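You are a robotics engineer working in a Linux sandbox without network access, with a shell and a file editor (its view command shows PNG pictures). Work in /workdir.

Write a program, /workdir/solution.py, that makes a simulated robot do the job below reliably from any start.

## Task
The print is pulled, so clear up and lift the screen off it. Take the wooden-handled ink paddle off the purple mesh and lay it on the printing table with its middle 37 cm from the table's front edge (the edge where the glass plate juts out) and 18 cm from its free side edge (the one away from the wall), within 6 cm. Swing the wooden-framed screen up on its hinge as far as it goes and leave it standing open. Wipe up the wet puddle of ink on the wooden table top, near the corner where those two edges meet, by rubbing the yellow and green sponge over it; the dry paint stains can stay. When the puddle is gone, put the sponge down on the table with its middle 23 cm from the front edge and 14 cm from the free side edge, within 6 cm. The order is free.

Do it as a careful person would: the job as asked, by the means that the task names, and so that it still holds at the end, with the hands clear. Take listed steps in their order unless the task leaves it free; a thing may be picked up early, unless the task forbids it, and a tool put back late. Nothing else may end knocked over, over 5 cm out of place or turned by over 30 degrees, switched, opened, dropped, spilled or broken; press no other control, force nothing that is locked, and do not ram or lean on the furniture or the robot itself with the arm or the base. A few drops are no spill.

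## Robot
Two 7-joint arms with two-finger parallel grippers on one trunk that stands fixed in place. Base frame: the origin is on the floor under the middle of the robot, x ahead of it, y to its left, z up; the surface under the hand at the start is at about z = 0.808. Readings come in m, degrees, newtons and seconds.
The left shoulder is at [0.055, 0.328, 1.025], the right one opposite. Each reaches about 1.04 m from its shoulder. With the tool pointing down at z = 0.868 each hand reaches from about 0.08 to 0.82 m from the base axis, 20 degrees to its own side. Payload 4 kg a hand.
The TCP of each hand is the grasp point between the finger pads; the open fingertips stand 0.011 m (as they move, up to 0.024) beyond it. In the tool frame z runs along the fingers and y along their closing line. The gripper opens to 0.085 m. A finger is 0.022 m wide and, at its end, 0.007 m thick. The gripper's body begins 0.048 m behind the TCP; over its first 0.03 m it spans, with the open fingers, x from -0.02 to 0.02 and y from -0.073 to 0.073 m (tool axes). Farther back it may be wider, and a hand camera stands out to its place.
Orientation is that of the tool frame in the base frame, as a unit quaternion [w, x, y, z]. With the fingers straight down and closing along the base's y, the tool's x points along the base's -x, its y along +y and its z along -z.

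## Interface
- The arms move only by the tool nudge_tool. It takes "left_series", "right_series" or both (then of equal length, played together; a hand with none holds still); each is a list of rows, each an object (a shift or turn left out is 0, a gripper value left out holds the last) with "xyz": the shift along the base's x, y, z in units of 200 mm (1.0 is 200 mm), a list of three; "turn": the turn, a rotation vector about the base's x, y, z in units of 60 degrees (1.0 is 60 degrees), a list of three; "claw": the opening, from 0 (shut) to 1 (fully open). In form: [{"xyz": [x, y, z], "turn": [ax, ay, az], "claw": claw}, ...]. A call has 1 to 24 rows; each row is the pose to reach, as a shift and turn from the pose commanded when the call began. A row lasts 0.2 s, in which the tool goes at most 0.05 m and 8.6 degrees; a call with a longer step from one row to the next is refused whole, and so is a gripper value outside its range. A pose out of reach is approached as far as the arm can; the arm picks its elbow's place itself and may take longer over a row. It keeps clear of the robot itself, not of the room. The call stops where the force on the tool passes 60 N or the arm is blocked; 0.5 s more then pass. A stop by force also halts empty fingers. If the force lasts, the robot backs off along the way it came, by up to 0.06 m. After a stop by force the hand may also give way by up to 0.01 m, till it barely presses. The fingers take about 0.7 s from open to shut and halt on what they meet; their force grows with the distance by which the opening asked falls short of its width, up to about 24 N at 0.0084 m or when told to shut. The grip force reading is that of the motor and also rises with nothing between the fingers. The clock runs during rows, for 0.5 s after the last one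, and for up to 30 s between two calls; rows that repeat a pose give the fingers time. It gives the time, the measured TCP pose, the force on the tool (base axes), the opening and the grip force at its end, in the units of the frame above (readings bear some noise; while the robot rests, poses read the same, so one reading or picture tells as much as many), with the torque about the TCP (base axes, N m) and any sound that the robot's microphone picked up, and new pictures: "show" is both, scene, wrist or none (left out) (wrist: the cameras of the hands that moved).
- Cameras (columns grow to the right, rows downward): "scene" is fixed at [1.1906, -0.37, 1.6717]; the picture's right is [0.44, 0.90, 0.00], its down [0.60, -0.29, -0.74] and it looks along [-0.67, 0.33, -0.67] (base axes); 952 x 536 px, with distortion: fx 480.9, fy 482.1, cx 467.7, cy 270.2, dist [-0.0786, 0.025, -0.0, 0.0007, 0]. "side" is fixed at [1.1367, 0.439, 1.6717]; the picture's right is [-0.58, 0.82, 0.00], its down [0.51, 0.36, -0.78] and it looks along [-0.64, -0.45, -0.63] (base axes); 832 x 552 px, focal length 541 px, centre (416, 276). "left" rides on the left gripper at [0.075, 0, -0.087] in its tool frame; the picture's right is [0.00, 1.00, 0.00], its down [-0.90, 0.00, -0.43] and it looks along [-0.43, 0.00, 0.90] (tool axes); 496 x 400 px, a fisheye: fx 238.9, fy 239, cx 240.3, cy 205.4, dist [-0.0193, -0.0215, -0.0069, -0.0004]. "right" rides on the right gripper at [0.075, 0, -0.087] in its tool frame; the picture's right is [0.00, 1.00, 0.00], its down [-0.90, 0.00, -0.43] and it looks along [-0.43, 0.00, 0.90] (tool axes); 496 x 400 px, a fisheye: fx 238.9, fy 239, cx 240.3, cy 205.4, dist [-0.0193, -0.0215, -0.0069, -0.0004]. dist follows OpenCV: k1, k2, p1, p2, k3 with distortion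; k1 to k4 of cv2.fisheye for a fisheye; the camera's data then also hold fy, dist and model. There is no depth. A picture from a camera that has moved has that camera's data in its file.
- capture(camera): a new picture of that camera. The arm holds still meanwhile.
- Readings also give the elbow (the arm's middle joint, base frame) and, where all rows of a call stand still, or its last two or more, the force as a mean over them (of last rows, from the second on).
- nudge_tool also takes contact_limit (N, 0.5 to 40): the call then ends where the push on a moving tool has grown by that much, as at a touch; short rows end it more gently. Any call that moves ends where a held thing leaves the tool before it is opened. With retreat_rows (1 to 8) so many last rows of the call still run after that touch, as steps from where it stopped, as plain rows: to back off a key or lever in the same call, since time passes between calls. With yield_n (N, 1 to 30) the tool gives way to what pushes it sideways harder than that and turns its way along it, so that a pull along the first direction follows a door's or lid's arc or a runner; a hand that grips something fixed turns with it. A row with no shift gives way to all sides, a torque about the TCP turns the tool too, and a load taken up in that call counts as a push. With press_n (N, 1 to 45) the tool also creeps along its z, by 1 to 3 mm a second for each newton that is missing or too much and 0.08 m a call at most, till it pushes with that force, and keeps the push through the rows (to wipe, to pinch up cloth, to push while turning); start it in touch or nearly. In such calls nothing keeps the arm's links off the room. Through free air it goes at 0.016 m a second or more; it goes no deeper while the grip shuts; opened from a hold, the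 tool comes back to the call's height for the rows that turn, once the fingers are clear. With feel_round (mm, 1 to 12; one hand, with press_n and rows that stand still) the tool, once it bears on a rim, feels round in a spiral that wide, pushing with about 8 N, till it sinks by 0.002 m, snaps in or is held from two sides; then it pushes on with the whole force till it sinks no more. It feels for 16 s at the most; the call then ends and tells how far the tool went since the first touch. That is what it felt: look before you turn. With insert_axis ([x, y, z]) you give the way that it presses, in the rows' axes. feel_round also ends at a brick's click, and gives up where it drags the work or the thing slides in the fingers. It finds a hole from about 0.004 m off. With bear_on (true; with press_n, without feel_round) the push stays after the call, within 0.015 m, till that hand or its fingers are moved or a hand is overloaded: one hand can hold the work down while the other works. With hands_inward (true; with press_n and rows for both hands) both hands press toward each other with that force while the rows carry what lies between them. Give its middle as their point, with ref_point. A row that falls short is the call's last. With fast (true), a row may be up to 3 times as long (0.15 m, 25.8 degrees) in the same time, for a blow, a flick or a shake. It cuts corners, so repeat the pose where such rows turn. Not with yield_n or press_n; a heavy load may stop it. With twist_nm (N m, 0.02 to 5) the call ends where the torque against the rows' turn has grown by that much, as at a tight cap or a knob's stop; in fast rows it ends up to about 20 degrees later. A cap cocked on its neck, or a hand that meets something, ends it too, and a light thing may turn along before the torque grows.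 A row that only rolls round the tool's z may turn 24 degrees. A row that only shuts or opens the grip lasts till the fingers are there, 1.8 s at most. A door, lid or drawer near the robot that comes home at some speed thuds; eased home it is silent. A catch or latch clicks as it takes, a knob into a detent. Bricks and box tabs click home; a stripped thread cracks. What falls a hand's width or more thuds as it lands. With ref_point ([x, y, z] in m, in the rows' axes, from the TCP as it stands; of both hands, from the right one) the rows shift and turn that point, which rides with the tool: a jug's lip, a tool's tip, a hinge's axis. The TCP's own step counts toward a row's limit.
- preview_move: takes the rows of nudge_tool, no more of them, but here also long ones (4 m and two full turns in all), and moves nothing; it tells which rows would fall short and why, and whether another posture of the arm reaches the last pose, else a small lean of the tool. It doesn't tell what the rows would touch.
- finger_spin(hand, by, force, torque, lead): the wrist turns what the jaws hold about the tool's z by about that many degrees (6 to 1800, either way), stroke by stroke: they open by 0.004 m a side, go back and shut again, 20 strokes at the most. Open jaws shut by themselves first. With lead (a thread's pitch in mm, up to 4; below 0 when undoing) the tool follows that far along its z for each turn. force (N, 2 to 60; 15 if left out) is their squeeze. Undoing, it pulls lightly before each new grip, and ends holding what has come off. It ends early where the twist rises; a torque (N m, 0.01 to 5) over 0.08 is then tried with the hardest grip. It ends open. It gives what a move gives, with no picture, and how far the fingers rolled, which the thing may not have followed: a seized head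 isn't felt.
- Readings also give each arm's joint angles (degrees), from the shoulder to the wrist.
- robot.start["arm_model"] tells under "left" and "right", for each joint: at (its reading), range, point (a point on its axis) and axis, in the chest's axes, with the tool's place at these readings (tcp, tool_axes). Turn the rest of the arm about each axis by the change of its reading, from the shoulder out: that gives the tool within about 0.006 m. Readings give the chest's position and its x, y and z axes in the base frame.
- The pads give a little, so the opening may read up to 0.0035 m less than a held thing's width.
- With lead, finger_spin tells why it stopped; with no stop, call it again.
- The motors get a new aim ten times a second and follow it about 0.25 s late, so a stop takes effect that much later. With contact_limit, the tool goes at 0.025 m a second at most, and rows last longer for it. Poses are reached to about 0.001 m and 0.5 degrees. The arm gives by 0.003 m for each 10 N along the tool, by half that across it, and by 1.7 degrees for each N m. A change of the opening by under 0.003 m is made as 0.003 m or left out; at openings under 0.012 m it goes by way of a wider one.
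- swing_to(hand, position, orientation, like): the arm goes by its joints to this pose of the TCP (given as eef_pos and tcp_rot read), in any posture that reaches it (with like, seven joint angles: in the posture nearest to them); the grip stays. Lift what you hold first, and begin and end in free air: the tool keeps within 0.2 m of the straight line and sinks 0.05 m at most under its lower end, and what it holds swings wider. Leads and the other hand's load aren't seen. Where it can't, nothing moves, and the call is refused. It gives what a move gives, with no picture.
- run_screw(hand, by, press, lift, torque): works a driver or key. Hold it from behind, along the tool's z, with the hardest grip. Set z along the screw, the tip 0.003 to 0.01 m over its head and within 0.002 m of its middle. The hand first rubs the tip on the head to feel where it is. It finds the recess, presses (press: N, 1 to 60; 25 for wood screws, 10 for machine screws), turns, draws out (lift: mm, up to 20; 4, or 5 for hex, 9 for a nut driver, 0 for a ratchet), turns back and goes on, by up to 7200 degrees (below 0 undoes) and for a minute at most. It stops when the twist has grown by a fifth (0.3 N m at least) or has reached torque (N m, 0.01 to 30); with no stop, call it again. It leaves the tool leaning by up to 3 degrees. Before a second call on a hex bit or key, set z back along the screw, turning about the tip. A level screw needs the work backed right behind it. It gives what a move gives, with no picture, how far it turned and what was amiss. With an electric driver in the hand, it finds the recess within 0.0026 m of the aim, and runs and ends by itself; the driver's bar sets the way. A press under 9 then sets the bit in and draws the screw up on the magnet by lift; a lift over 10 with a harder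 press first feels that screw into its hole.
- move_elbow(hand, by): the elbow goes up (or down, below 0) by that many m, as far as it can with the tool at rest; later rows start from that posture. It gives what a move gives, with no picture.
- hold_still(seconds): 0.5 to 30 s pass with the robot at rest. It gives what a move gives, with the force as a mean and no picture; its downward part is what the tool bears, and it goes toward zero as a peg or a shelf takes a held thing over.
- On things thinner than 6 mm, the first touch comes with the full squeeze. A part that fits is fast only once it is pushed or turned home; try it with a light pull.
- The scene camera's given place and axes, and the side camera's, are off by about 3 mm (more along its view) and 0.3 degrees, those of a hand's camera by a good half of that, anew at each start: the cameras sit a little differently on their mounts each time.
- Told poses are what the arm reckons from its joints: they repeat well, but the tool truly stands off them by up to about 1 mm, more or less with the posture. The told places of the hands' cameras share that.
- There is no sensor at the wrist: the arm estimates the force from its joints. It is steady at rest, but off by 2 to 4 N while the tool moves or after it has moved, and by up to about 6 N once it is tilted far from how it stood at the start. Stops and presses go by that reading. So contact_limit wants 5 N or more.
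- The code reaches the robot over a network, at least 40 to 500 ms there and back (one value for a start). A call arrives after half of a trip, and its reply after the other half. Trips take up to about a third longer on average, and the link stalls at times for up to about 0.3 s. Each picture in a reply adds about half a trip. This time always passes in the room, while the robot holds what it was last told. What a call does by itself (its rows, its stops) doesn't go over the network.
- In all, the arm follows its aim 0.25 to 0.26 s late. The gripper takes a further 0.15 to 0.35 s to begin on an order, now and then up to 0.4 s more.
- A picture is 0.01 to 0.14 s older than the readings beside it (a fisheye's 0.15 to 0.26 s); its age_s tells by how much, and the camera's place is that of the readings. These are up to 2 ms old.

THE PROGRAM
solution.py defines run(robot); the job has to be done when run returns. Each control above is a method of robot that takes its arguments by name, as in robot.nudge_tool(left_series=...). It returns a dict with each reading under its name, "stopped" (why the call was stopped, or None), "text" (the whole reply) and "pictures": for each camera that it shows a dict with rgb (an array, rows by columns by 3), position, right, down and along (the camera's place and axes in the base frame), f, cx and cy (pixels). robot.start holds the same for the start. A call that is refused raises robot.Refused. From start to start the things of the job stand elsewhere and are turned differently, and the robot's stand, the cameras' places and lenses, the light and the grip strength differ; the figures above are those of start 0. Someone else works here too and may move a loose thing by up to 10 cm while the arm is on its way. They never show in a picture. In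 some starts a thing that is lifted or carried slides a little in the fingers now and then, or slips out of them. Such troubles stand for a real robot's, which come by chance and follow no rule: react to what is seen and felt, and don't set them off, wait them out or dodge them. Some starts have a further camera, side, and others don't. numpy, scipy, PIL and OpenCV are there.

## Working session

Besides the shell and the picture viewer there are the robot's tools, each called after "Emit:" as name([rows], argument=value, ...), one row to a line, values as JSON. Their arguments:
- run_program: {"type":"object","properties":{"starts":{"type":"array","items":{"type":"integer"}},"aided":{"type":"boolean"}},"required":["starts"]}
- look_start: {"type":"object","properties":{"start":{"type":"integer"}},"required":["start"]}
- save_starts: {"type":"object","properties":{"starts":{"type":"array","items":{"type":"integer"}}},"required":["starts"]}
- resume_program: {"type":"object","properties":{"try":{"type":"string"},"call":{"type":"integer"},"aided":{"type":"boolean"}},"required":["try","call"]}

Start 0 reads:
clock: 0.0
left_eef_pos: [0.3726, 0.335, 1.1297]
left_tcp_rot: [-0.001, 0.0, 1.0, -0.002]
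left_wrist_force: [0.0, 0.0, 0.0]
left_torque: [0.0, 0.0, 0.0]
left_grip_width: 0.0853
left_finger_force: 0.1
left_joint angles: [-106.5, -14.5, -83.3, 89.8, -14.6, 92.0, -157.1]
left_elbow: [0.0812, 0.22, 1.431]
right_eef_pos: [0.3733, -0.3353, 1.1296]
right_tcp_rot: [0.0, -0.001, 1.0, 0.0]
right_wrist_force: [0.0, 0.0, 0.0]
right_torque: [0.0, 0.0, 0.0]
right_grip_width: 0.0853
right_finger_force: 0.0
right_joint angles: [-109.7, -22.0, -76.3, 89.9, -21.4, 95.2, -147.6]
right_elbow: [0.105, -0.173, 1.4131]
chest position: [-0.0001, 0.0, 1.0248]
chest axes: [[1.0, 0.0, 0.0], [0.0, 1.0, 0.0], [0.0, 0.0, 1.0]]
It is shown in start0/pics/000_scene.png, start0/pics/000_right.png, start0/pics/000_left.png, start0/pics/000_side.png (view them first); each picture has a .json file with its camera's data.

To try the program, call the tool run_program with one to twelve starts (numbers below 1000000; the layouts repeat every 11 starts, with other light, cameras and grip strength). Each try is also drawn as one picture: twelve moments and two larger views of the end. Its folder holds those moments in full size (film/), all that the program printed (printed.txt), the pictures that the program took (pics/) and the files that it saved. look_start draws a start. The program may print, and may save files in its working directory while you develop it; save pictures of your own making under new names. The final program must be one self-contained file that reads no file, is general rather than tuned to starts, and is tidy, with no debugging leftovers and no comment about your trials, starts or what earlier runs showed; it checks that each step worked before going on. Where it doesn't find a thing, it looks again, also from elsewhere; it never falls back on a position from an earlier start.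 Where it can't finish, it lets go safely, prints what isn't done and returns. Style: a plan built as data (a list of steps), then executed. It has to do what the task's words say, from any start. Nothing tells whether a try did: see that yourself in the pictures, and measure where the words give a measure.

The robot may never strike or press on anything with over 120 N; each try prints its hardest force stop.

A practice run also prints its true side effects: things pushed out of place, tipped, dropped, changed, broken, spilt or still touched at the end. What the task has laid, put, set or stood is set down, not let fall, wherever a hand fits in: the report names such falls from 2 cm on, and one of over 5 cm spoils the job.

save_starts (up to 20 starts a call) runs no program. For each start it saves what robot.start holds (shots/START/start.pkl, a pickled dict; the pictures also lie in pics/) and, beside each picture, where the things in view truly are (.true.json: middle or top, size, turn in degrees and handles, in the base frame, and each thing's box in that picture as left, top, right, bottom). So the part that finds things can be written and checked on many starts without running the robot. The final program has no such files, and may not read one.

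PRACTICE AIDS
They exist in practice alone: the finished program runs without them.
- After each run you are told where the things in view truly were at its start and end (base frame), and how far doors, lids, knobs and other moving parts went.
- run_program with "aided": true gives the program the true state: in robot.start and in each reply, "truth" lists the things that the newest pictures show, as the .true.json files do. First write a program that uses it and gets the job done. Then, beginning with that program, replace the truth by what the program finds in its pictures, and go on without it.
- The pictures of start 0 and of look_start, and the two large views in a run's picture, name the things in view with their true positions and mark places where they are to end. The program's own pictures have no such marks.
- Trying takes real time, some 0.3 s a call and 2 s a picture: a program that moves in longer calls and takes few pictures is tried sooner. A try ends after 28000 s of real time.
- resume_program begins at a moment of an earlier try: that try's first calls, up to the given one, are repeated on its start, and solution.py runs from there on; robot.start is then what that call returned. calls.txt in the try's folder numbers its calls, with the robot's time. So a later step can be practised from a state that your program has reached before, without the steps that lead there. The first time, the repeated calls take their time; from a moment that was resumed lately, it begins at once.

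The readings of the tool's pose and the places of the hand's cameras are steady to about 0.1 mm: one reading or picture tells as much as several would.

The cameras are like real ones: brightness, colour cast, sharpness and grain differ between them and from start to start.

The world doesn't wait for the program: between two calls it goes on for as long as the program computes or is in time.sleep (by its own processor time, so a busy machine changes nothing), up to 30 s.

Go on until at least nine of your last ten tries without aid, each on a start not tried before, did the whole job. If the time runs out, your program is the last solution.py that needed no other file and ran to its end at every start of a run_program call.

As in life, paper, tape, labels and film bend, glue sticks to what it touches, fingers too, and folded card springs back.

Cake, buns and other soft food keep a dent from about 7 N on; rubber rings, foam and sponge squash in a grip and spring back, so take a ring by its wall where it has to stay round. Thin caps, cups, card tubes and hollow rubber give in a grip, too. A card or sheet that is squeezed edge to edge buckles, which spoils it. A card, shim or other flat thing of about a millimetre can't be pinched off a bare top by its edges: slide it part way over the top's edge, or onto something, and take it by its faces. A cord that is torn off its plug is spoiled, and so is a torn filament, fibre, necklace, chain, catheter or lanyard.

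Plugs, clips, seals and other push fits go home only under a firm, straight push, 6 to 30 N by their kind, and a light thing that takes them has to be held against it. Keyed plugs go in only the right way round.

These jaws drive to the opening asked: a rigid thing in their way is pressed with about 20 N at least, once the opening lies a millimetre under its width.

```bash
cd /workdir; ls -laR . | head -60; cat start0/pics/*.json; nproc; python3 -V
```

```text
.:
total 16
drwxr-xr-x  4 agent agent 4096 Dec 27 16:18 .
drwxr-xr-x 22 root  root  4096 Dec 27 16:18 ..
drwxr-xr-x  2 agent agent 4096 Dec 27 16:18 pics
drwxr-xr-x  3 agent agent 4096 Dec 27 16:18 start0

./pics:
total 8
drwxr-xr-x 2 agent agent 4096 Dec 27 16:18 .
drwxr-xr-x 4 agent agent 4096 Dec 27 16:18 ..

./start0:
total 12
drwxr-xr-x 3 agent agent 4096 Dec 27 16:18 .
drwxr-xr-x 4 agent agent 4096 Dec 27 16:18 ..
drwxr-xr-x 2 agent agent 4096 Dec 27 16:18 pics

./start0/pics:
total 2288
drwxr-xr-x 2 agent agent   4096 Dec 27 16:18 .
drwxr-xr-x 3 agent agent   4096 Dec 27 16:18 ..
-rw-r--r-- 1 agent agent    271 Jan  1  1970 000_left.json
-rw-r--r-- 1 agent agent 309863 Jan  1  1970 000_left.png
-rw-r--r-- 1 agent agent    274 Jan  1  1970 000_right.json
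-rw-r--r-- 1 agent agent 311958 Jan  1  1970 000_right.png
-rw-r--r-- 1 agent agent    270 Jan  1  1970 000_scene.json
-rw-r--r-- 1 agent agent 932486 Jan  1  1970 000_scene.png
-rw-r--r-- 1 agent agent    196 Jan  1  1970 000_side.json
-rw-r--r-- 1 agent agent 757106 Jan  1  1970 000_side.png
{"position": [0.2975, 0.3356, 1.2177], "right": [0.0007, 1.0, -0.003], "down": [0.903, 0.0006, 0.4295], "along": [0.4295, -0.003, -0.903], "f": 238.9, "cx": 240.3, "cy": 205.4, "fy": 239.0, "dist": [-0.0193, -0.0215, -0.0069, -0.0004], "model": "fisheye", "age_s": 0.177}{"position": [0.299, -0.3356, 1.2161], "right": [0.0007, 1.0, 0.0014], "down": [0.9028, -0.0013, 0.4302], "along": [0.4302, 0.0009, -0.9028], "f": 238.9, "cx": 240.3, "cy": 205.4, "fy": 239.0, "dist": [-0.0193, -0.0215, -0.0069, -0.0004], "model": "fisheye", "age_s": 0.187}{"position": [1.1906, -0.37, 1.6717], "right": [0.4381, 0.8989, 0.0], "down": [0.6007, -0.2927, -0.744], "along": [-0.6688, 0.3259, -0.6682], "f": 480.9, "cx": 467.7, "cy": 270.2, "fy": 482.1, "dist": [-0.0786, 0.025, -0.0, 0.0007, 0], "model": "radial", "age_s": 0.038}{"position": [1.1367, 0.439, 1.6717], "right": [-0.5771, 0.8166, 0.0], "down": [0.513, 0.3625, -0.7781], "along": [-0.6354, -0.4491, -0.6281], "f": 540.7, "cx": 416.0, "cy": 276.0, "age_s": 0.037}2
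Python 3.13.15
```

View /workdir/start0/pics/000_scene.png

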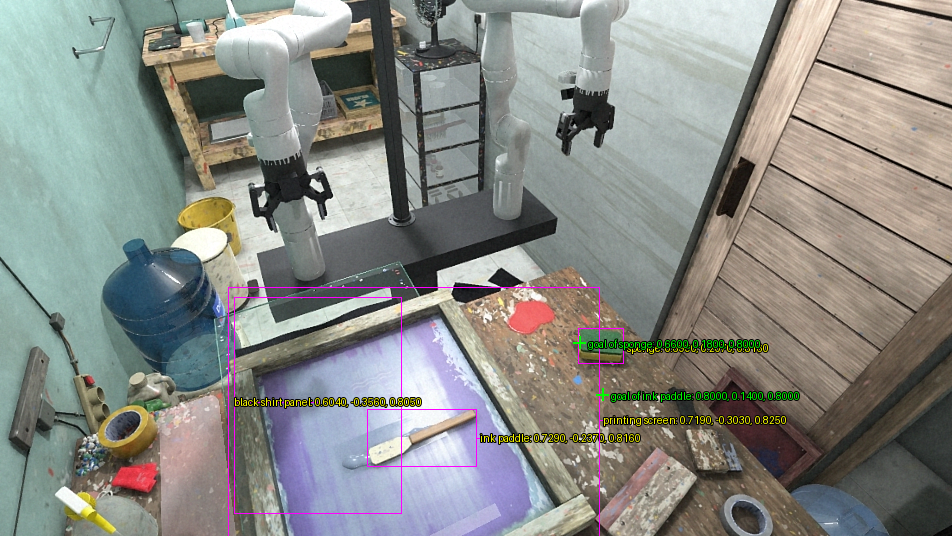

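View /workdir/start0/pics/000_side.png

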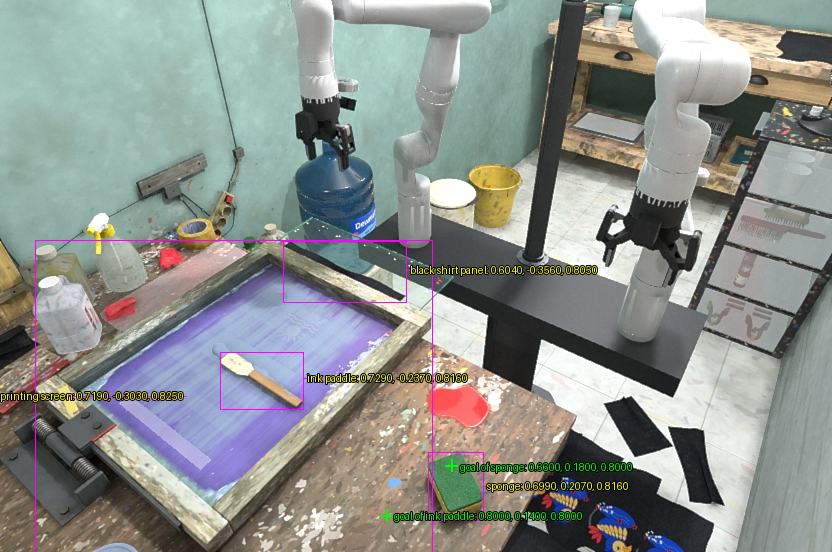

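View /workdir/start0/pics/000_left.png

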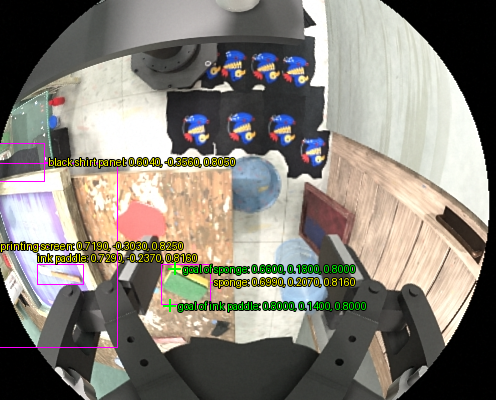

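View /workdir/start0/pics/000_right.png

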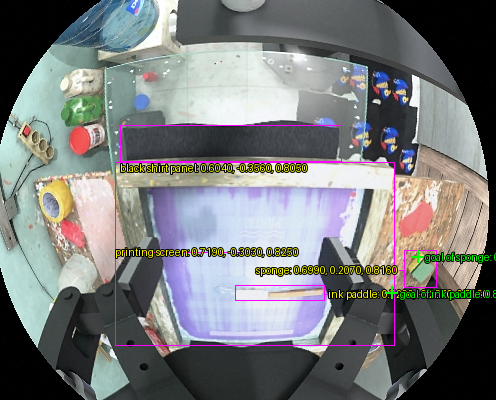

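Emit:
save_starts(starts=[0,1,2,3,4,5,6,7,8,9,10,11,12,13,14,15,16,17,18,19])

```text
shots/0: start.pkl, pics/000_scene.true.json, pics/000_right.true.json, pics/000_left.true.json, pics/000_side.true.json
shots/1: start.pkl, pics/000_scene.true.json, pics/000_right.true.json, pics/000_left.true.json, pics/000_side.true.json
shots/2: start.pkl, pics/000_scene.true.json, pics/000_right.true.json, pics/000_left.true.json, pics/000_side.true.json
shots/3: start.pkl, pics/000_scene.true.json, pics/000_right.true.json, pics/000_left.true.json, pics/000_side.true.json
shots/4: start.pkl, pics/000_scene.true.json, pics/000_right.true.json, pics/000_left.true.json, pics/000_side.true.json
shots/5: start.pkl, pics/000_scene.true.json, pics/000_right.true.json, pics/000_left.true.json, pics/000_side.true.json
shots/6: start.pkl, pics/000_scene.true.json, pics/000_right.true.json, pics/000_left.true.json, pics/000_side.true.json
shots/7: start.pkl, pics/000_scene.true.json, pics/000_right.true.json, pics/000_left.true.json, pics/000_side.true.json
shots/8: start.pkl, pics/000_scene.true.json, pics/000_right.true.json, pics/000_left.true.json, pics/000_side.true.json
shots/9: start.pkl, pics/000_scene.true.json, pics/000_right.true.json, pics/000_left.true.json, pics/000_side.true.json
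shots/10: start.pkl, pics/000_scene.true.json, pics/000_right.true.json, pics/000_left.true.json, pics/000_side.true.json
shots/11: start.pkl, pics/000_scene.true.json, pics/000_right.true.json, pics/000_left.true.json, pics/000_side.true.json
shots/12: start.pkl, pics/000_scene.true.json, pics/000_right.true.json, pics/000_left.true.json, pics/000_side.true.json
shots/13: start.pkl, pics/000_scene.true.json, pics/000_right.true.json, pics/000_left.true.json, pics/000_side.true.json
shots/14: start.pkl, pics/000_scene.true.json, pics/000_right.true.json, pics/000_left.true.json, pics/000_side.true.json
shots/15: start.pkl, pics/000_scene.true.json, pics/000_right.true.json, pics/000_left.true.json, pics/000_side.true.json
shots/16: start.pkl, pics/000_scene.true.json, pics/000_right.true.json, pics/000_left.true.json, pics/000_side.true.json
shots/17: start.pkl, pics/000_scene.true.json, pics/000_right.true.json, pics/000_left.true.json, pics/000_side.true.json
shots/18: start.pkl, pics/000_scene.true.json, pics/000_right.true.json, pics/000_left.true.json, pics/000_side.true.json
shots/19: start.pkl, pics/000_scene.true.json, pics/000_right.true.json, pics/000_left.true.json, pics/000_side.true.json
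```

```bash
cd /workdir; ls shots/0 shots/0/pics; cat shots/0/pics/000_scene.true.json; echo; python3 -c "
import pickle
d=pickle.load(open('shots/0/start.pkl','rb'))
for k,v in d.items():
    if k=='pictures':
        for c,p in v.items(): print(c,{a:(b if a!='rgb' else b.shape) for a,b in p.items()})
    else: print(k,':',v)
"
```

```text
shots/0:
pics
start.pkl

shots/0/pics:
000_left.json
000_left.png
000_left.true.json
000_right.json
000_right.png
000_right.true.json
000_scene.json
000_scene.png
000_scene.true.json
000_side.json
000_side.png
000_side.true.json
{"time_s": 0.0, "things": [{"name": "ink paddle", "centre": [0.729, -0.237, 0.816], "size": [0.22, 0.036, 0.012], "yaw": -90.0, "tilt": 0, "foot_top_z": [0.81, 0.822], "box": [367, 409, 476, 466]}, {"name": "left side of the printing table", "top": [0.66, 0.14, 0.8], "size": [0.32, 0.4], "yaw": -90.0}, {"name": "printing screen", "centre": [0.719, -0.303, 0.825], "handles": [[0.421, -0.2, 0.829], [0.45, -0.065, 0.829]], "moves": "turns", "axis": [0.0, 1.0, 0.0], "pivot": [1.045, -0.3, 0.832], "now": -0.0, "shut_open": [0.0, 68.0], "box": [228, 287, 599, 553]}, {"name": "sponge", "centre": [0.699, 0.207, 0.816], "corners": [[0.749, 0.228, 0.803], [0.699, 0.261, 0.817], [0.649, 0.186, 0.829], [0.699, 0.153, 0.803]], "top_z": 0.832, "box": [578, 328, 623, 363]}, {"name": "black shirt panel", "centre": [0.604, -0.356, 0.805], "corners": [[0.869, -0.528, 0.805], [0.869, -0.191, 0.805], [0.34, -0.156, 0.805], [0.336, -0.554, 0.805]], "top_z": 0.805, "own_corners": [[0.34, -0.156, 0.805], [0.336, -0.554, 0.805], [0.869, -0.528, 0.805], [0.869, -0.191, 0.805]], "lies_open": 1.0, "box": [234, 297, 401, 513]}]}
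stopped : None
text : clock: 0.0
left_eef_pos: [0.3726, 0.335, 1.1297]
left_tcp_rot: [-0.001, 0.0, 1.0, -0.002]
left_wrist_force: [0.0, 0.0, 0.0]
left_torque: [0.0, 0.0, 0.0]
left_grip_width: 0.0853
left_finger_force: 0.1
left_joint angles: [-106.5, -14.5, -83.3, 89.8, -14.6, 92.0, -157.1]
left_elbow: [0.0812, 0.22, 1.431]
right_eef_pos: [0.3733, -0.3353, 1.1296]
right_tcp_rot: [0.0, -0.001, 1.0, 0.0]
right_wrist_force: [0.0, 0.0, 0.0]
right_torque: [0.0, 0.0, 0.0]
right_grip_width: 0.0853
right_finger_force: 0.0
right_joint angles: [-109.7, -22.0, -76.3, 89.9, -21.4, 95.2, -147.6]
right_elbow: [0.105, -0.173, 1.4131]
chest position: [-0.0001, 0.0, 1.0248]
chest axes: [[1.0, 0.0, 0.0], [0.0, 1.0, 0.0], [0.0, 0.0, 1.0]]
clock : 0.0
left_eef_pos : [0.3726, 0.335, 1.1297]
left_tcp_rot : [-0.001, 0.0, 1.0, -0.002]
left_wrist_force : [0.0, 0.0, 0.0]
left_torque : [0.0, 0.0, 0.0]
left_grip_width : 0.0853
left_finger_force : 0.1
left_joint angles : [-106.5, -14.5, -83.3, 89.8, -14.6, 92.0, -157.1]
left_elbow : [0.0812, 0.22, 1.431]
right_eef_pos : [0.3733, -0.3353, 1.1296]
right_tcp_rot : [0.0, -0.001, 1.0, 0.0]
right_wrist_force : [0.0, 0.0, 0.0]
right_torque : [0.0, 0.0, 0.0]
right_grip_width : 0.0853
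right_finger_force : 0.0
right_joint angles : [-109.7, -22.0, -76.3, 89.9, -21.4, 95.2, -147.6]
right_elbow : [0.105, -0.173, 1.4131]
chest position : [-0.0001, 0.0, 1.0248]
chest axes : [[1.0, 0.0, 0.0], [0.0, 1.0, 0.0], [0.0, 0.0, 1.0]]
scene {'position': array([ 1.1906, -0.37  ,  1.6717]), 'right': array([0.4381, 0.8989, 0.    ]), 'down': array([ 0.6007, -0.2927, -0.744 ]), 'along': array([-0.6688,  0.3259, -0.6682]), 'f': 480.9, 'cx': 467.7, 'cy': 270.2, 'fy': 482.1, 'dist': array([-0.0786,  0.025 , -0.    ,  0.0007,  0.    ]), 'model': 'radial', 'age_s': 0.038, 'rgb': (536, 952, 3)}
right {'position': array([ 0.299 , -0.3356,  1.2161]), 'right': array([7.0e-04, 1.0e+00, 1.4e-03]), 'down': array([ 0.9028, -0.0013,  0.4302]), 'along': array([ 4.302e-01,  9.000e-04, -9.028e-01]), 'f': 238.9, 'cx': 240.3, 'cy': 205.4, 'fy': 239.0, 'dist': array([-0.0193, -0.0215, -0.0069, -0.0004]), 'model': 'fisheye', 'age_s': 0.187, 'rgb': (400, 496, 3)}
left {'position': array([0.2975, 0.3356, 1.2177]), 'right': array([ 7.e-04,  1.e+00, -3.e-03]), 'down': array([9.030e-01, 6.000e-04, 4.295e-01]), 'along': array([ 0.4295, -0.003 , -0.903 ]), 'f': 238.9, 'cx': 240.3, 'cy': 205.4, 'fy': 239.0, 'dist': array([-0.0193, -0.0215, -0.0069, -0.0004]), 'model': 'fisheye', 'age_s': 0.177, 'rgb': (400, 496, 3)}
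side {'position': array([1.1367, 0.439 , 1.6717]), 'right': array([-0.5771,  0.8166,  0.    ]), 'down': array([ 0.513 ,  0.3625, -0.7781]), 'along': array([-0.6354, -0.4491, -0.6281]), 'f': 540.7, 'cx': 416.0, 'cy': 276.0, 'age_s': 0.037, 'rgb': (552, 832, 3)}
arm_model : {'left': {'at': [-106.47, -14.53, -83.27, 89.83, -14.63, 92.0, -157.09], 'range': [[-175.0, 175.0], [-126.0, 126.0], [-175.0, 175.0], [2.0, 145.0], [-175.0, 175.0], [-117.0, 117.0], [-175.0, 175.0]], 'point': [[0.06, 0.33, -0.1284], [0.0548, 0.3285, 0.0], [0.0637, 0.2761, 0.2037], [0.0811, 0.2198, 0.4057], [0.2754, 0.2953, 0.4108], [0.373, 0.3364, 0.4143], [0.3729, 0.3356, 0.2468]], 'axis': [[0.0, 0.0, -1.0], [-0.959, -0.2835, 0.0], [0.0711, -0.2406, 0.968], [-0.385, 0.8887, 0.2491], [0.9204, 0.3897, 0.0322], [-0.3898, 0.9209, -0.0034], [-0.0011, -0.0042, -1.0]], 'slides': [False, False, False, False, False, False, False], 'tcp': [0.3727, 0.335, 0.1048], 'tool_axes': [[-1.0, -0.0006, 0.0011], [-0.0006, 1.0, -0.0042], [-0.0011, -0.0042, -1.0]]}, 'right': {'at': [-109.68, -21.96, -76.31, 89.85, -21.41, 95.23, -147.58], 'range': [[-175.0, 175.0], [-126.0, 126.0], [-175.0, 175.0], [2.0, 145.0], [-175.0, 175.0], [-117.0, 117.0], [-175.0, 175.0]], 'point': [[0.06, -0.33, -0.1284], [0.0549, -0.3282, 0.0], [0.0754, -0.252, 0.1951], [0.1053, -0.173, 0.3879], [0.284, -0.2792, 0.4046], [0.3732, -0.3355, 0.4142], [0.3733, -0.3353, 0.2467]], 'axis': [[0.0, 0.0, 1.0], [0.9416, -0.3368, 0.0], [-0.126, -0.3521, -0.9275], [0.5264, 0.7687, -0.3633], [-0.8412, 0.5331, -0.0909], [0.5353, 0.8447, 0.0003], [0.0, -0.0003, 1.0]], 'slides': [False, False, False, False, False, False, False], 'tcp': [0.3733, -0.3353, 0.1047], 'tool_axes': [[-1.0, -0.001, 0.0], [-0.001, 1.0, 0.0003], [0.0, 0.0003, -1.0]]}}
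```

```bash
cd /workdir; cat > show_truth.py <<'E'
import json,pickle,sys,glob
for s in sorted(int(x.split('/')[1]) for x in glob.glob('shots/*')):
    d=pickle.load(open(f'shots/{s}/start.pkl','rb'))
    T={}
    for f in glob.glob(f'shots/{s}/pics/*.true.json'):
        for t in json.load(open(f))['things']: T[t['name']]=t
    print('==',s,[k for k in d if isinstance(d[k],dict) and 'rgb' in d[k]], d['left_eef_pos'],d['right_eef_pos'],d['chest position'],d['scene']['position'],d['scene']['rgb'].shape)
    for n,t in T.items():
        print('   ',n,{k:v for k,v in t.items() if k not in('name','box','own_corners','moves','lies_open')})
E
python3 show_truth.py
```

```text
Traceback (most recent call last):
  File "/workdir/show_truth.py", line 7, in <module>
    print('==',s,[k for k in d if isinstance(d[k],dict) and 'rgb' in d[k]], d['left_eef_pos'],d['right_eef_pos'],d['chest position'],d['scene']['position'],d['scene']['rgb'].shape)
                                                                                                                                     ~^^^^^^^^^
KeyError: 'scene'
```

```bash
cd /workdir; python3 -c "
from PIL import Image
for name,rng in (('a',range(0,6)),('b',range(6,12))):
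    W=Image.new('RGB',(1904,1608))
    for i,s in enumerate(rng):
        im=Image.open(f'shots/{s}/pics/000_scene.png'); print(im.size)
        W.paste(im,((i%2)*952,(i//2)*536))
    W.save(f'm_{name}.png')
"
```

```text
(952, 536)
(952, 536)
(952, 536)
(952, 536)
(952, 536)
(952, 536)
(952, 536)
(952, 536)
(952, 536)
(952, 536)
(952, 536)
(952, 536)
```

```bash
cd /workdir; sed -i "s/\[k for k in d if isinstance(d\[k\],dict) and 'rgb' in d\[k\]\]/list(d['pictures'])/; s/d\['scene'\]/d['pictures']['scene']/g" show_truth.py; python3 show_truth.py
```

```text
== 0 ['scene', 'right', 'left', 'side'] [0.3726, 0.335, 1.1297] [0.3733, -0.3353, 1.1296] [-0.0001, 0.0, 1.0248] [ 1.1906 -0.37    1.6717] (536, 952, 3)
    ink paddle {'centre': [0.729, -0.237, 0.816], 'size': [0.22, 0.036, 0.012], 'yaw': -90.0, 'tilt': 0, 'foot_top_z': [0.81, 0.822]}
    left side of the printing table {'top': [0.66, 0.14, 0.8], 'size': [0.32, 0.4], 'yaw': -90.0}
    printing screen {'centre': [0.719, -0.303, 0.825], 'handles': [[0.421, -0.2, 0.829], [0.45, -0.065, 0.829]], 'axis': [0.0, 1.0, 0.0], 'pivot': [1.045, -0.3, 0.832], 'now': -0.0, 'shut_open': [0.0, 68.0]}
    sponge {'centre': [0.699, 0.207, 0.816], 'corners': [[0.749, 0.228, 0.803], [0.699, 0.261, 0.817], [0.649, 0.186, 0.829], [0.699, 0.153, 0.803]], 'top_z': 0.832}
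    black shirt panel {'centre': [0.604, -0.356, 0.805], 'corners': [[0.869, -0.528, 0.805], [0.869, -0.191, 0.805], [0.34, -0.156, 0.805], [0.336, -0.554, 0.805]], 'top_z': 0.805}
== 1 ['scene', 'right', 'left', 'side'] [0.3739, 0.3359, 1.1294] [0.3744, -0.3348, 1.1297] [-0.0001, -0.0001, 1.0247] [1.4208 0.11   1.5389] (536, 952, 3)
    ink paddle {'centre': [0.756, -0.22, 0.816], 'size': [0.22, 0.036, 0.012], 'yaw': 27.0, 'tilt': 0, 'foot_top_z': [0.81, 0.822]}
    left side of the printing table {'top': [0.71, 0.19, 0.8], 'size': [0.32, 0.4], 'yaw': -90.0}
    printing screen {'centre': [0.769, -0.253, 0.825], 'handles': [[0.471, -0.15, 0.829], [0.5, -0.015, 0.829]], 'axis': [0.0, 1.0, 0.0], 'pivot': [1.095, -0.25, 0.832], 'now': -0.0, 'shut_open': [0.0, 68.0]}
    sponge {'centre': [0.877, 0.121, 0.816], 'corners': [[0.93, 0.128, 0.803], [0.85, 0.168, 0.803], [0.824, 0.114, 0.803], [0.904, 0.074, 0.817]], 'top_z': 0.832}
    black shirt panel {'centre': [0.654, -0.306, 0.805], 'corners': [[0.919, -0.478, 0.805], [0.919, -0.141, 0.805], [0.39, -0.106, 0.805], [0.386, -0.504, 0.805]], 'top_z': 0.805}
== 2 ['scene', 'right', 'left', 'side'] [0.3735, 0.3351, 1.1295] [0.3736, -0.3344, 1.1293] [0.0001, -0.0001, 1.0249] [0.8795 0.5889 1.7507] (536, 952, 3)
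    ink paddle {'centre': [0.625, -0.234, 0.816], 'size': [0.22, 0.036, 0.012], 'yaw': -172.0, 'tilt': 0, 'foot_top_z': [0.81, 0.822]}
    left side of the printing table {'top': [0.71, 0.19, 0.8], 'size': [0.32, 0.4], 'yaw': -90.0}
    printing screen {'centre': [0.769, -0.253, 0.825], 'handles': [[0.471, -0.15, 0.829], [0.5, -0.015, 0.829]], 'axis': [0.0, 1.0, 0.0], 'pivot': [1.095, -0.25, 0.832], 'now': -0.0, 'shut_open': [0.0, 68.0]}
    sponge {'centre': [0.727, 0.207, 0.816], 'corners': [[0.779, 0.191, 0.803], [0.761, 0.249, 0.817], [0.675, 0.223, 0.829], [0.693, 0.165, 0.817]], 'top_z': 0.832}
    black shirt panel {'centre': [0.654, -0.306, 0.805], 'corners': [[0.919, -0.478, 0.805], [0.919, -0.141, 0.805], [0.39, -0.106, 0.805], [0.386, -0.504, 0.805]], 'top_z': 0.805}
== 3 ['scene', 'right', 'left', 'side'] [0.3736, 0.3358, 1.1294] [0.3738, -0.3356, 1.1292] [0.0001, -0.0, 1.0249] [1.1547 0.2759 1.8217] (536, 952, 3)
    ink paddle {'centre': [0.807, -0.195, 0.816], 'size': [0.22, 0.036, 0.012], 'yaw': -121.0, 'tilt': 0, 'foot_top_z': [0.81, 0.822]}
    left side of the printing table {'top': [0.76, 0.19, 0.8], 'size': [0.32, 0.4], 'yaw': -90.0}
    printing screen {'centre': [0.819, -0.253, 0.825], 'handles': [[0.521, -0.15, 0.829], [0.55, -0.015, 0.829]], 'axis': [0.0, 1.0, 0.0], 'pivot': [1.145, -0.25, 0.832], 'now': -0.0, 'shut_open': [0.0, 68.0]}
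    sponge {'centre': [0.759, 0.14, 0.816], 'corners': [[0.807, 0.164, 0.817], [0.755, 0.194, 0.803], [0.711, 0.116, 0.803], [0.763, 0.086, 0.803]], 'top_z': 0.832}
== 4 ['scene', 'right', 'left', 'side'] [0.373, 0.3359, 1.1293] [0.3739, -0.3347, 1.1293] [0.0001, -0.0002, 1.0246] [ 1.1686 -0.3241  1.7413] (536, 952, 3)
    ink paddle {'centre': [0.79, -0.136, 0.816], 'size': [0.22, 0.036, 0.012], 'yaw': 134.0, 'tilt': 0, 'foot_top_z': [0.81, 0.822]}
    left side of the printing table {'top': [0.71, 0.19, 0.8], 'size': [0.32, 0.4], 'yaw': -90.0}
    printing screen {'centre': [0.769, -0.253, 0.825], 'handles': [[0.471, -0.15, 0.829], [0.5, -0.015, 0.829]], 'axis': [0.0, 1.0, 0.0], 'pivot': [1.095, -0.25, 0.832], 'now': -0.0, 'shut_open': [0.0, 68.0]}
    sponge {'centre': [0.7, 0.066, 0.816], 'corners': [[0.754, 0.065, 0.803], [0.681, 0.116, 0.803], [0.646, 0.067, 0.803], [0.719, 0.016, 0.817]], 'top_z': 0.832}
    black shirt panel {'centre': [0.654, -0.306, 0.805], 'corners': [[0.919, -0.478, 0.805], [0.919, -0.141, 0.805], [0.39, -0.106, 0.805], [0.386, -0.504, 0.805]], 'top_z': 0.805}
== 5 ['scene', 'right', 'left', 'side'] [0.3733, 0.3355, 1.1296] [0.3739, -0.3352, 1.1296] [-0.0001, 0.0001, 1.0247] [ 1.1284 -0.1089  1.8611] (536, 952, 3)
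    ink paddle {'centre': [0.777, -0.14, 0.816], 'size': [0.22, 0.036, 0.012], 'yaw': 5.0, 'tilt': 0, 'foot_top_z': [0.81, 0.822]}
    left side of the printing table {'top': [0.71, 0.24, 0.8], 'size': [0.32, 0.4], 'yaw': -90.0}
    printing screen {'centre': [0.769, -0.203, 0.825], 'handles': [[0.471, -0.1, 0.829], [0.5, 0.035, 0.829]], 'axis': [0.0, 1.0, 0.0], 'pivot': [1.095, -0.2, 0.832], 'now': -0.0, 'shut_open': [0.0, 68.0]}
    sponge {'centre': [0.849, 0.184, 0.816], 'corners': [[0.899, 0.165, 0.803], [0.848, 0.238, 0.803], [0.799, 0.203, 0.817], [0.85, 0.13, 0.829]], 'top_z': 0.832}
    black shirt panel {'centre': [0.654, -0.256, 0.805], 'corners': [[0.919, -0.428, 0.805], [0.919, -0.091, 0.805], [0.39, -0.056, 0.805], [0.386, -0.454, 0.805]], 'top_z': 0.805}
== 6 ['scene', 'right', 'left', 'side'] [0.3733, 0.336, 1.129] [0.3742, -0.3352, 1.1296] [-0.0, 0.0, 1.0248] [0.8002 0.7349 1.697 ] (536, 952, 3)
    ink paddle {'centre': [0.709, -0.167, 0.816], 'size': [0.22, 0.036, 0.012], 'yaw': 143.0, 'tilt': 0, 'foot_top_z': [0.81, 0.822]}
    left side of the printing table {'top': [0.76, 0.24, 0.8], 'size': [0.32, 0.4], 'yaw': -90.0}
    printing screen {'centre': [0.819, -0.203, 0.825], 'handles': [[0.521, -0.1, 0.829], [0.55, 0.035, 0.829]], 'axis': [0.0, 1.0, 0.0], 'pivot': [1.145, -0.2, 0.832], 'now': -0.0, 'shut_open': [0.0, 68.0]}
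    sponge {'centre': [0.846, 0.309, 0.816], 'corners': [[0.894, 0.285, 0.829], [0.886, 0.345, 0.817], [0.798, 0.333, 0.803], [0.806, 0.273, 0.817]], 'top_z': 0.832}
== 7 ['scene', 'right', 'left', 'side'] [0.3735, 0.3355, 1.1294] [0.3737, -0.3352, 1.1294] [-0.0001, 0.0001, 1.0248] [ 1.2794 -0.2782  1.6896] (536, 952, 3)
    ink paddle {'centre': [0.736, -0.251, 0.816], 'size': [0.22, 0.036, 0.012], 'yaw': -109.0, 'tilt': 0, 'foot_top_z': [0.81, 0.822]}
    left side of the printing table {'top': [0.71, 0.19, 0.8], 'size': [0.32, 0.4], 'yaw': -90.0}
    printing screen {'centre': [0.769, -0.253, 0.825], 'handles': [[0.471, -0.15, 0.829], [0.5, -0.015, 0.829]], 'axis': [0.0, 1.0, 0.0], 'pivot': [1.095, -0.25, 0.832], 'now': -0.0, 'shut_open': [0.0, 68.0]}
    sponge {'centre': [0.807, 0.103, 0.816], 'corners': [[0.84, 0.146, 0.829], [0.78, 0.15, 0.817], [0.774, 0.06, 0.803], [0.834, 0.056, 0.817]], 'top_z': 0.832}
    black shirt panel {'centre': [0.654, -0.306, 0.805], 'corners': [[0.919, -0.478, 0.805], [0.919, -0.141, 0.805], [0.39, -0.106, 0.805], [0.386, -0.504, 0.805]], 'top_z': 0.805}
== 8 ['scene', 'right', 'left', 'side'] [0.3737, 0.3354, 1.1295] [0.3734, -0.3355, 1.1297] [0.0001, 0.0, 1.0248] [0.9379 0.7022 1.5569] (536, 952, 3)
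    ink paddle {'centre': [0.579, -0.181, 0.816], 'size': [0.22, 0.036, 0.012], 'yaw': 111.0, 'tilt': 0, 'foot_top_z': [0.81, 0.822]}
    left side of the printing table {'top': [0.66, 0.19, 0.8], 'size': [0.32, 0.4], 'yaw': -90.0}
    printing screen {'centre': [0.719, -0.253, 0.825], 'handles': [[0.421, -0.15, 0.829], [0.45, -0.015, 0.829]], 'axis': [0.0, 1.0, 0.0], 'pivot': [1.045, -0.25, 0.832], 'now': -0.0, 'shut_open': [0.0, 68.0]}
    sponge {'centre': [0.687, 0.058, 0.816], 'corners': [[0.732, 0.028, 0.803], [0.732, 0.088, 0.803], [0.642, 0.088, 0.817], [0.642, 0.028, 0.803]], 'top_z': 0.832}
    black shirt panel {'centre': [0.604, -0.306, 0.805], 'corners': [[0.869, -0.478, 0.805], [0.869, -0.141, 0.805], [0.34, -0.106, 0.805], [0.336, -0.504, 0.805]], 'top_z': 0.805}
== 9 ['scene', 'right', 'left', 'side'] [0.3733, 0.3356, 1.1295] [0.374, -0.335, 1.1294] [0.0001, -0.0002, 1.0246] [1.4105 0.3815 1.5643] (536, 952, 3)
    ink paddle {'centre': [0.868, -0.17, 0.816], 'size': [0.22, 0.036, 0.012], 'yaw': -147.0, 'tilt': 0, 'foot_top_z': [0.81, 0.822]}
    left side of the printing table {'top': [0.76, 0.24, 0.8], 'size': [0.32, 0.4], 'yaw': -90.0}
    printing screen {'centre': [0.819, -0.203, 0.825], 'handles': [[0.521, -0.1, 0.829], [0.55, 0.035, 0.829]], 'axis': [0.0, 1.0, 0.0], 'pivot': [1.145, -0.2, 0.832], 'now': -0.0, 'shut_open': [0.0, 68.0]}
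    sponge {'centre': [0.871, 0.338, 0.816], 'corners': [[0.9, 0.293, 0.817], [0.902, 0.382, 0.803], [0.842, 0.383, 0.817], [0.84, 0.294, 0.829]], 'top_z': 0.832}
== 10 ['scene', 'right', 'left', 'side'] [0.3734, 0.3353, 1.1295] [0.3735, -0.3352, 1.1296] [0.0001, 0.0001, 1.0246] [ 1.309  -0.3409  1.6628] (536, 952, 3)
    ink paddle {'centre': [0.682, -0.149, 0.816], 'size': [0.22, 0.036, 0.012], 'yaw': 63.0, 'tilt': 0, 'foot_top_z': [0.81, 0.822]}
    left side of the printing table {'top': [0.76, 0.19, 0.8], 'size': [0.32, 0.4], 'yaw': -90.0}
    printing screen {'centre': [0.819, -0.253, 0.825], 'handles': [[0.521, -0.15, 0.829], [0.55, -0.015, 0.829]], 'axis': [0.0, 1.0, 0.0], 'pivot': [1.145, -0.25, 0.832], 'now': -0.0, 'shut_open': [0.0, 68.0]}
    sponge {'centre': [0.948, 0.19, 0.816], 'corners': [[0.99, 0.224, 0.817], [0.933, 0.242, 0.803], [0.906, 0.156, 0.803], [0.963, 0.138, 0.803]], 'top_z': 0.832}
== 11 ['scene', 'right', 'left', 'side'] [0.3734, 0.3355, 1.1294] [0.3742, -0.3358, 1.1295] [-0.0001, -0.0, 1.0249] [0.8334 0.5817 1.7618] (536, 952, 3)
    ink paddle {'centre': [0.729, -0.237, 0.816], 'size': [0.22, 0.036, 0.012], 'yaw': -90.0, 'tilt': 0, 'foot_top_z': [0.81, 0.822]}
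    left side of the printing table {'top': [0.66, 0.14, 0.8], 'size': [0.32, 0.4], 'yaw': -90.0}
    printing screen {'centre': [0.719, -0.303, 0.825], 'handles': [[0.421, -0.2, 0.829], [0.45, -0.065, 0.829]], 'axis': [0.0, 1.0, 0.0], 'pivot': [1.045, -0.3, 0.832], 'now': -0.0, 'shut_open': [0.0, 68.0]}
    sponge {'centre': [0.699, 0.207, 0.816], 'corners': [[0.749, 0.228, 0.803], [0.699, 0.261, 0.817], [0.649, 0.186, 0.829], [0.699, 0.153, 0.803]], 'top_z': 0.832}
    black shirt panel {'centre': [0.604, -0.356, 0.805], 'corners': [[0.869, -0.528, 0.805], [0.869, -0.191, 0.805], [0.34, -0.156, 0.805], [0.336, -0.554, 0.805]], 'top_z': 0.805}
== 12 ['scene', 'right', 'left', 'side'] [0.374, 0.3354, 1.1296] [0.3739, -0.3349, 1.1292] [0.0, 0.0001, 1.0249] [0.9126 0.4522 1.8492] (536, 952, 3)
    ink paddle {'centre': [0.756, -0.22, 0.816], 'size': [0.22, 0.036, 0.012], 'yaw': 27.0, 'tilt': 0, 'foot_top_z': [0.81, 0.822]}
    left side of the printing table {'top': [0.71, 0.19, 0.8], 'size': [0.32, 0.4], 'yaw': -90.0}
    printing screen {'centre': [0.769, -0.253, 0.825], 'handles': [[0.471, -0.15, 0.829], [0.5, -0.015, 0.829]], 'axis': [0.0, 1.0, 0.0], 'pivot': [1.095, -0.25, 0.832], 'now': -0.0, 'shut_open': [0.0, 68.0]}
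    sponge {'centre': [0.877, 0.121, 0.816], 'corners': [[0.93, 0.128, 0.803], [0.85, 0.168, 0.803], [0.824, 0.114, 0.803], [0.904, 0.074, 0.817]], 'top_z': 0.832}
    black shirt panel {'centre': [0.654, -0.306, 0.805], 'corners': [[0.919, -0.478, 0.805], [0.919, -0.141, 0.805], [0.39, -0.106, 0.805], [0.386, -0.504, 0.805]], 'top_z': 0.805}
== 13 ['scene', 'right', 'left', 'side'] [0.3738, 0.3354, 1.1296] [0.3733, -0.3357, 1.129] [-0.0, 0.0001, 1.0248] [1.1079 0.3738 1.7717] (536, 952, 3)
    ink paddle {'centre': [0.625, -0.234, 0.816], 'size': [0.22, 0.036, 0.012], 'yaw': -172.0, 'tilt': 0, 'foot_top_z': [0.81, 0.822]}
    left side of the printing table {'top': [0.71, 0.19, 0.8], 'size': [0.32, 0.4], 'yaw': -90.0}
    printing screen {'centre': [0.769, -0.253, 0.825], 'handles': [[0.471, -0.15, 0.829], [0.5, -0.015, 0.829]], 'axis': [0.0, 1.0, 0.0], 'pivot': [1.095, -0.25, 0.832], 'now': -0.0, 'shut_open': [0.0, 68.0]}
    sponge {'centre': [0.727, 0.207, 0.816], 'corners': [[0.779, 0.191, 0.803], [0.761, 0.249, 0.817], [0.675, 0.223, 0.829], [0.693, 0.165, 0.817]], 'top_z': 0.832}
    black shirt panel {'centre': [0.654, -0.306, 0.805], 'corners': [[0.919, -0.478, 0.805], [0.919, -0.141, 0.805], [0.39, -0.106, 0.805], [0.386, -0.504, 0.805]], 'top_z': 0.805}
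== 14 ['scene', 'right', 'left', 'side'] [0.3733, 0.3354, 1.1294] [0.3739, -0.3358, 1.1295] [0.0001, -0.0002, 1.0248] [0.7793 0.5557 1.824 ] (536, 952, 3)
    ink paddle {'centre': [0.807, -0.195, 0.816], 'size': [0.22, 0.036, 0.012], 'yaw': -121.0, 'tilt': 0, 'foot_top_z': [0.81, 0.822]}
    left side of the printing table {'top': [0.76, 0.19, 0.8], 'size': [0.32, 0.4], 'yaw': -90.0}
    printing screen {'centre': [0.819, -0.253, 0.825], 'handles': [[0.521, -0.15, 0.829], [0.55, -0.015, 0.829]], 'axis': [0.0, 1.0, 0.0], 'pivot': [1.145, -0.25, 0.832], 'now': -0.0, 'shut_open': [0.0, 68.0]}
    sponge {'centre': [0.759, 0.14, 0.816], 'corners': [[0.807, 0.164, 0.817], [0.755, 0.194, 0.803], [0.711, 0.116, 0.803], [0.763, 0.086, 0.803]], 'top_z': 0.832}
== 15 ['scene', 'right', 'left', 'side'] [0.3731, 0.3354, 1.1294] [0.3744, -0.3345, 1.1292] [-0.0, 0.0, 1.0247] [0.9108 0.611  1.7159] (536, 952, 3)
    ink paddle {'centre': [0.79, -0.136, 0.816], 'size': [0.22, 0.036, 0.012], 'yaw': 134.0, 'tilt': 0, 'foot_top_z': [0.81, 0.822]}
    left side of the printing table {'top': [0.71, 0.19, 0.8], 'size': [0.32, 0.4], 'yaw': -90.0}
    printing screen {'centre': [0.769, -0.253, 0.825], 'handles': [[0.471, -0.15, 0.829], [0.5, -0.015, 0.829]], 'axis': [0.0, 1.0, 0.0], 'pivot': [1.095, -0.25, 0.832], 'now': -0.0, 'shut_open': [0.0, 68.0]}
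    sponge {'centre': [0.7, 0.066, 0.816], 'corners': [[0.754, 0.065, 0.803], [0.681, 0.116, 0.803], [0.646, 0.067, 0.803], [0.719, 0.016, 0.817]], 'top_z': 0.832}
    black shirt panel {'centre': [0.654, -0.306, 0.805], 'corners': [[0.919, -0.478, 0.805], [0.919, -0.141, 0.805], [0.39, -0.106, 0.805], [0.386, -0.504, 0.805]], 'top_z': 0.805}
== 16 ['scene', 'right', 'left', 'side'] [0.3735, 0.3357, 1.1293] [0.3737, -0.3352, 1.1293] [0.0001, 0.0003, 1.0249] [1.2719 0.3522 1.6725] (536, 952, 3)
    ink paddle {'centre': [0.777, -0.14, 0.816], 'size': [0.22, 0.036, 0.012], 'yaw': 5.0, 'tilt': 0, 'foot_top_z': [0.81, 0.822]}
    left side of the printing table {'top': [0.71, 0.24, 0.8], 'size': [0.32, 0.4], 'yaw': -90.0}
    printing screen {'centre': [0.769, -0.203, 0.825], 'handles': [[0.471, -0.1, 0.829], [0.5, 0.035, 0.829]], 'axis': [0.0, 1.0, 0.0], 'pivot': [1.095, -0.2, 0.832], 'now': -0.0, 'shut_open': [0.0, 68.0]}
    sponge {'centre': [0.849, 0.184, 0.816], 'corners': [[0.899, 0.165, 0.803], [0.848, 0.238, 0.803], [0.799, 0.203, 0.817], [0.85, 0.13, 0.829]], 'top_z': 0.832}
    black shirt panel {'centre': [0.654, -0.256, 0.805], 'corners': [[0.919, -0.428, 0.805], [0.919, -0.091, 0.805], [0.39, -0.056, 0.805], [0.386, -0.454, 0.805]], 'top_z': 0.805}
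== 17 ['scene', 'right', 'left', 'side'] [0.3738, 0.3347, 1.1295] [0.3737, -0.3354, 1.1294] [0.0001, 0.0001, 1.0248] [ 1.3384 -0.2772  1.6588] (536, 952, 3)
    ink paddle {'centre': [0.709, -0.167, 0.816], 'size': [0.22, 0.036, 0.012], 'yaw': 143.0, 'tilt': 0, 'foot_top_z': [0.81, 0.822]}
    left side of the printing table {'top': [0.76, 0.24, 0.8], 'size': [0.32, 0.4], 'yaw': -90.0}
    printing screen {'centre': [0.819, -0.203, 0.825], 'handles': [[0.521, -0.1, 0.829], [0.55, 0.035, 0.829]], 'axis': [0.0, 1.0, 0.0], 'pivot': [1.145, -0.2, 0.832], 'now': -0.0, 'shut_open': [0.0, 68.0]}
    sponge {'centre': [0.846, 0.309, 0.816], 'corners': [[0.894, 0.285, 0.829], [0.886, 0.345, 0.817], [0.798, 0.333, 0.803], [0.806, 0.273, 0.817]], 'top_z': 0.832}
== 18 ['scene', 'right', 'left', 'side'] [0.373, 0.3356, 1.13] [0.374, -0.3351, 1.1294] [0.0, -0.0001, 1.0247] [1.2903 0.1112 1.7274] (536, 952, 3)
    ink paddle {'centre': [0.736, -0.251, 0.816], 'size': [0.22, 0.036, 0.012], 'yaw': -109.0, 'tilt': 0, 'foot_top_z': [0.81, 0.822]}
    left side of the printing table {'top': [0.71, 0.19, 0.8], 'size': [0.32, 0.4], 'yaw': -90.0}
    printing screen {'centre': [0.769, -0.253, 0.825], 'handles': [[0.471, -0.15, 0.829], [0.5, -0.015, 0.829]], 'axis': [0.0, 1.0, 0.0], 'pivot': [1.095, -0.25, 0.832], 'now': -0.0, 'shut_open': [0.0, 68.0]}
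    sponge {'centre': [0.807, 0.103, 0.816], 'corners': [[0.84, 0.146, 0.829], [0.78, 0.15, 0.817], [0.774, 0.06, 0.803], [0.834, 0.056, 0.817]], 'top_z': 0.832}
    black shirt panel {'centre': [0.654, -0.306, 0.805], 'corners': [[0.919, -0.478, 0.805], [0.919, -0.141, 0.805], [0.39, -0.106, 0.805], [0.386, -0.504, 0.805]], 'top_z': 0.805}
== 19 ['scene', 'right', 'left', 'side'] [0.3741, 0.3361, 1.1296] [0.3737, -0.3354, 1.1296] [-0.0, -0.0002, 1.025] [ 1.245  -0.3774  2.0886] (536, 952, 3)
    ink paddle {'centre': [0.579, -0.181, 0.816], 'size': [0.22, 0.036, 0.012], 'yaw': 111.0, 'tilt': 0, 'foot_top_z': [0.81, 0.822]}
    left side of the printing table {'top': [0.66, 0.19, 0.8], 'size': [0.32, 0.4], 'yaw': -90.0}
    printing screen {'centre': [0.719, -0.253, 0.825], 'handles': [[0.421, -0.15, 0.829], [0.45, -0.015, 0.829]], 'axis': [0.0, 1.0, 0.0], 'pivot': [1.045, -0.25, 0.832], 'now': -0.0, 'shut_open': [0.0, 68.0]}
    sponge {'centre': [0.687, 0.058, 0.816], 'corners': [[0.732, 0.028, 0.803], [0.732, 0.088, 0.803], [0.642, 0.088, 0.817], [0.642, 0.028, 0.803]], 'top_z': 0.832}
    black shirt panel {'centre': [0.604, -0.306, 0.805], 'corners': [[0.869, -0.478, 0.805], [0.869, -0.141, 0.805], [0.34, -0.106, 0.805], [0.336, -0.504, 0.805]], 'top_z': 0.805}
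```

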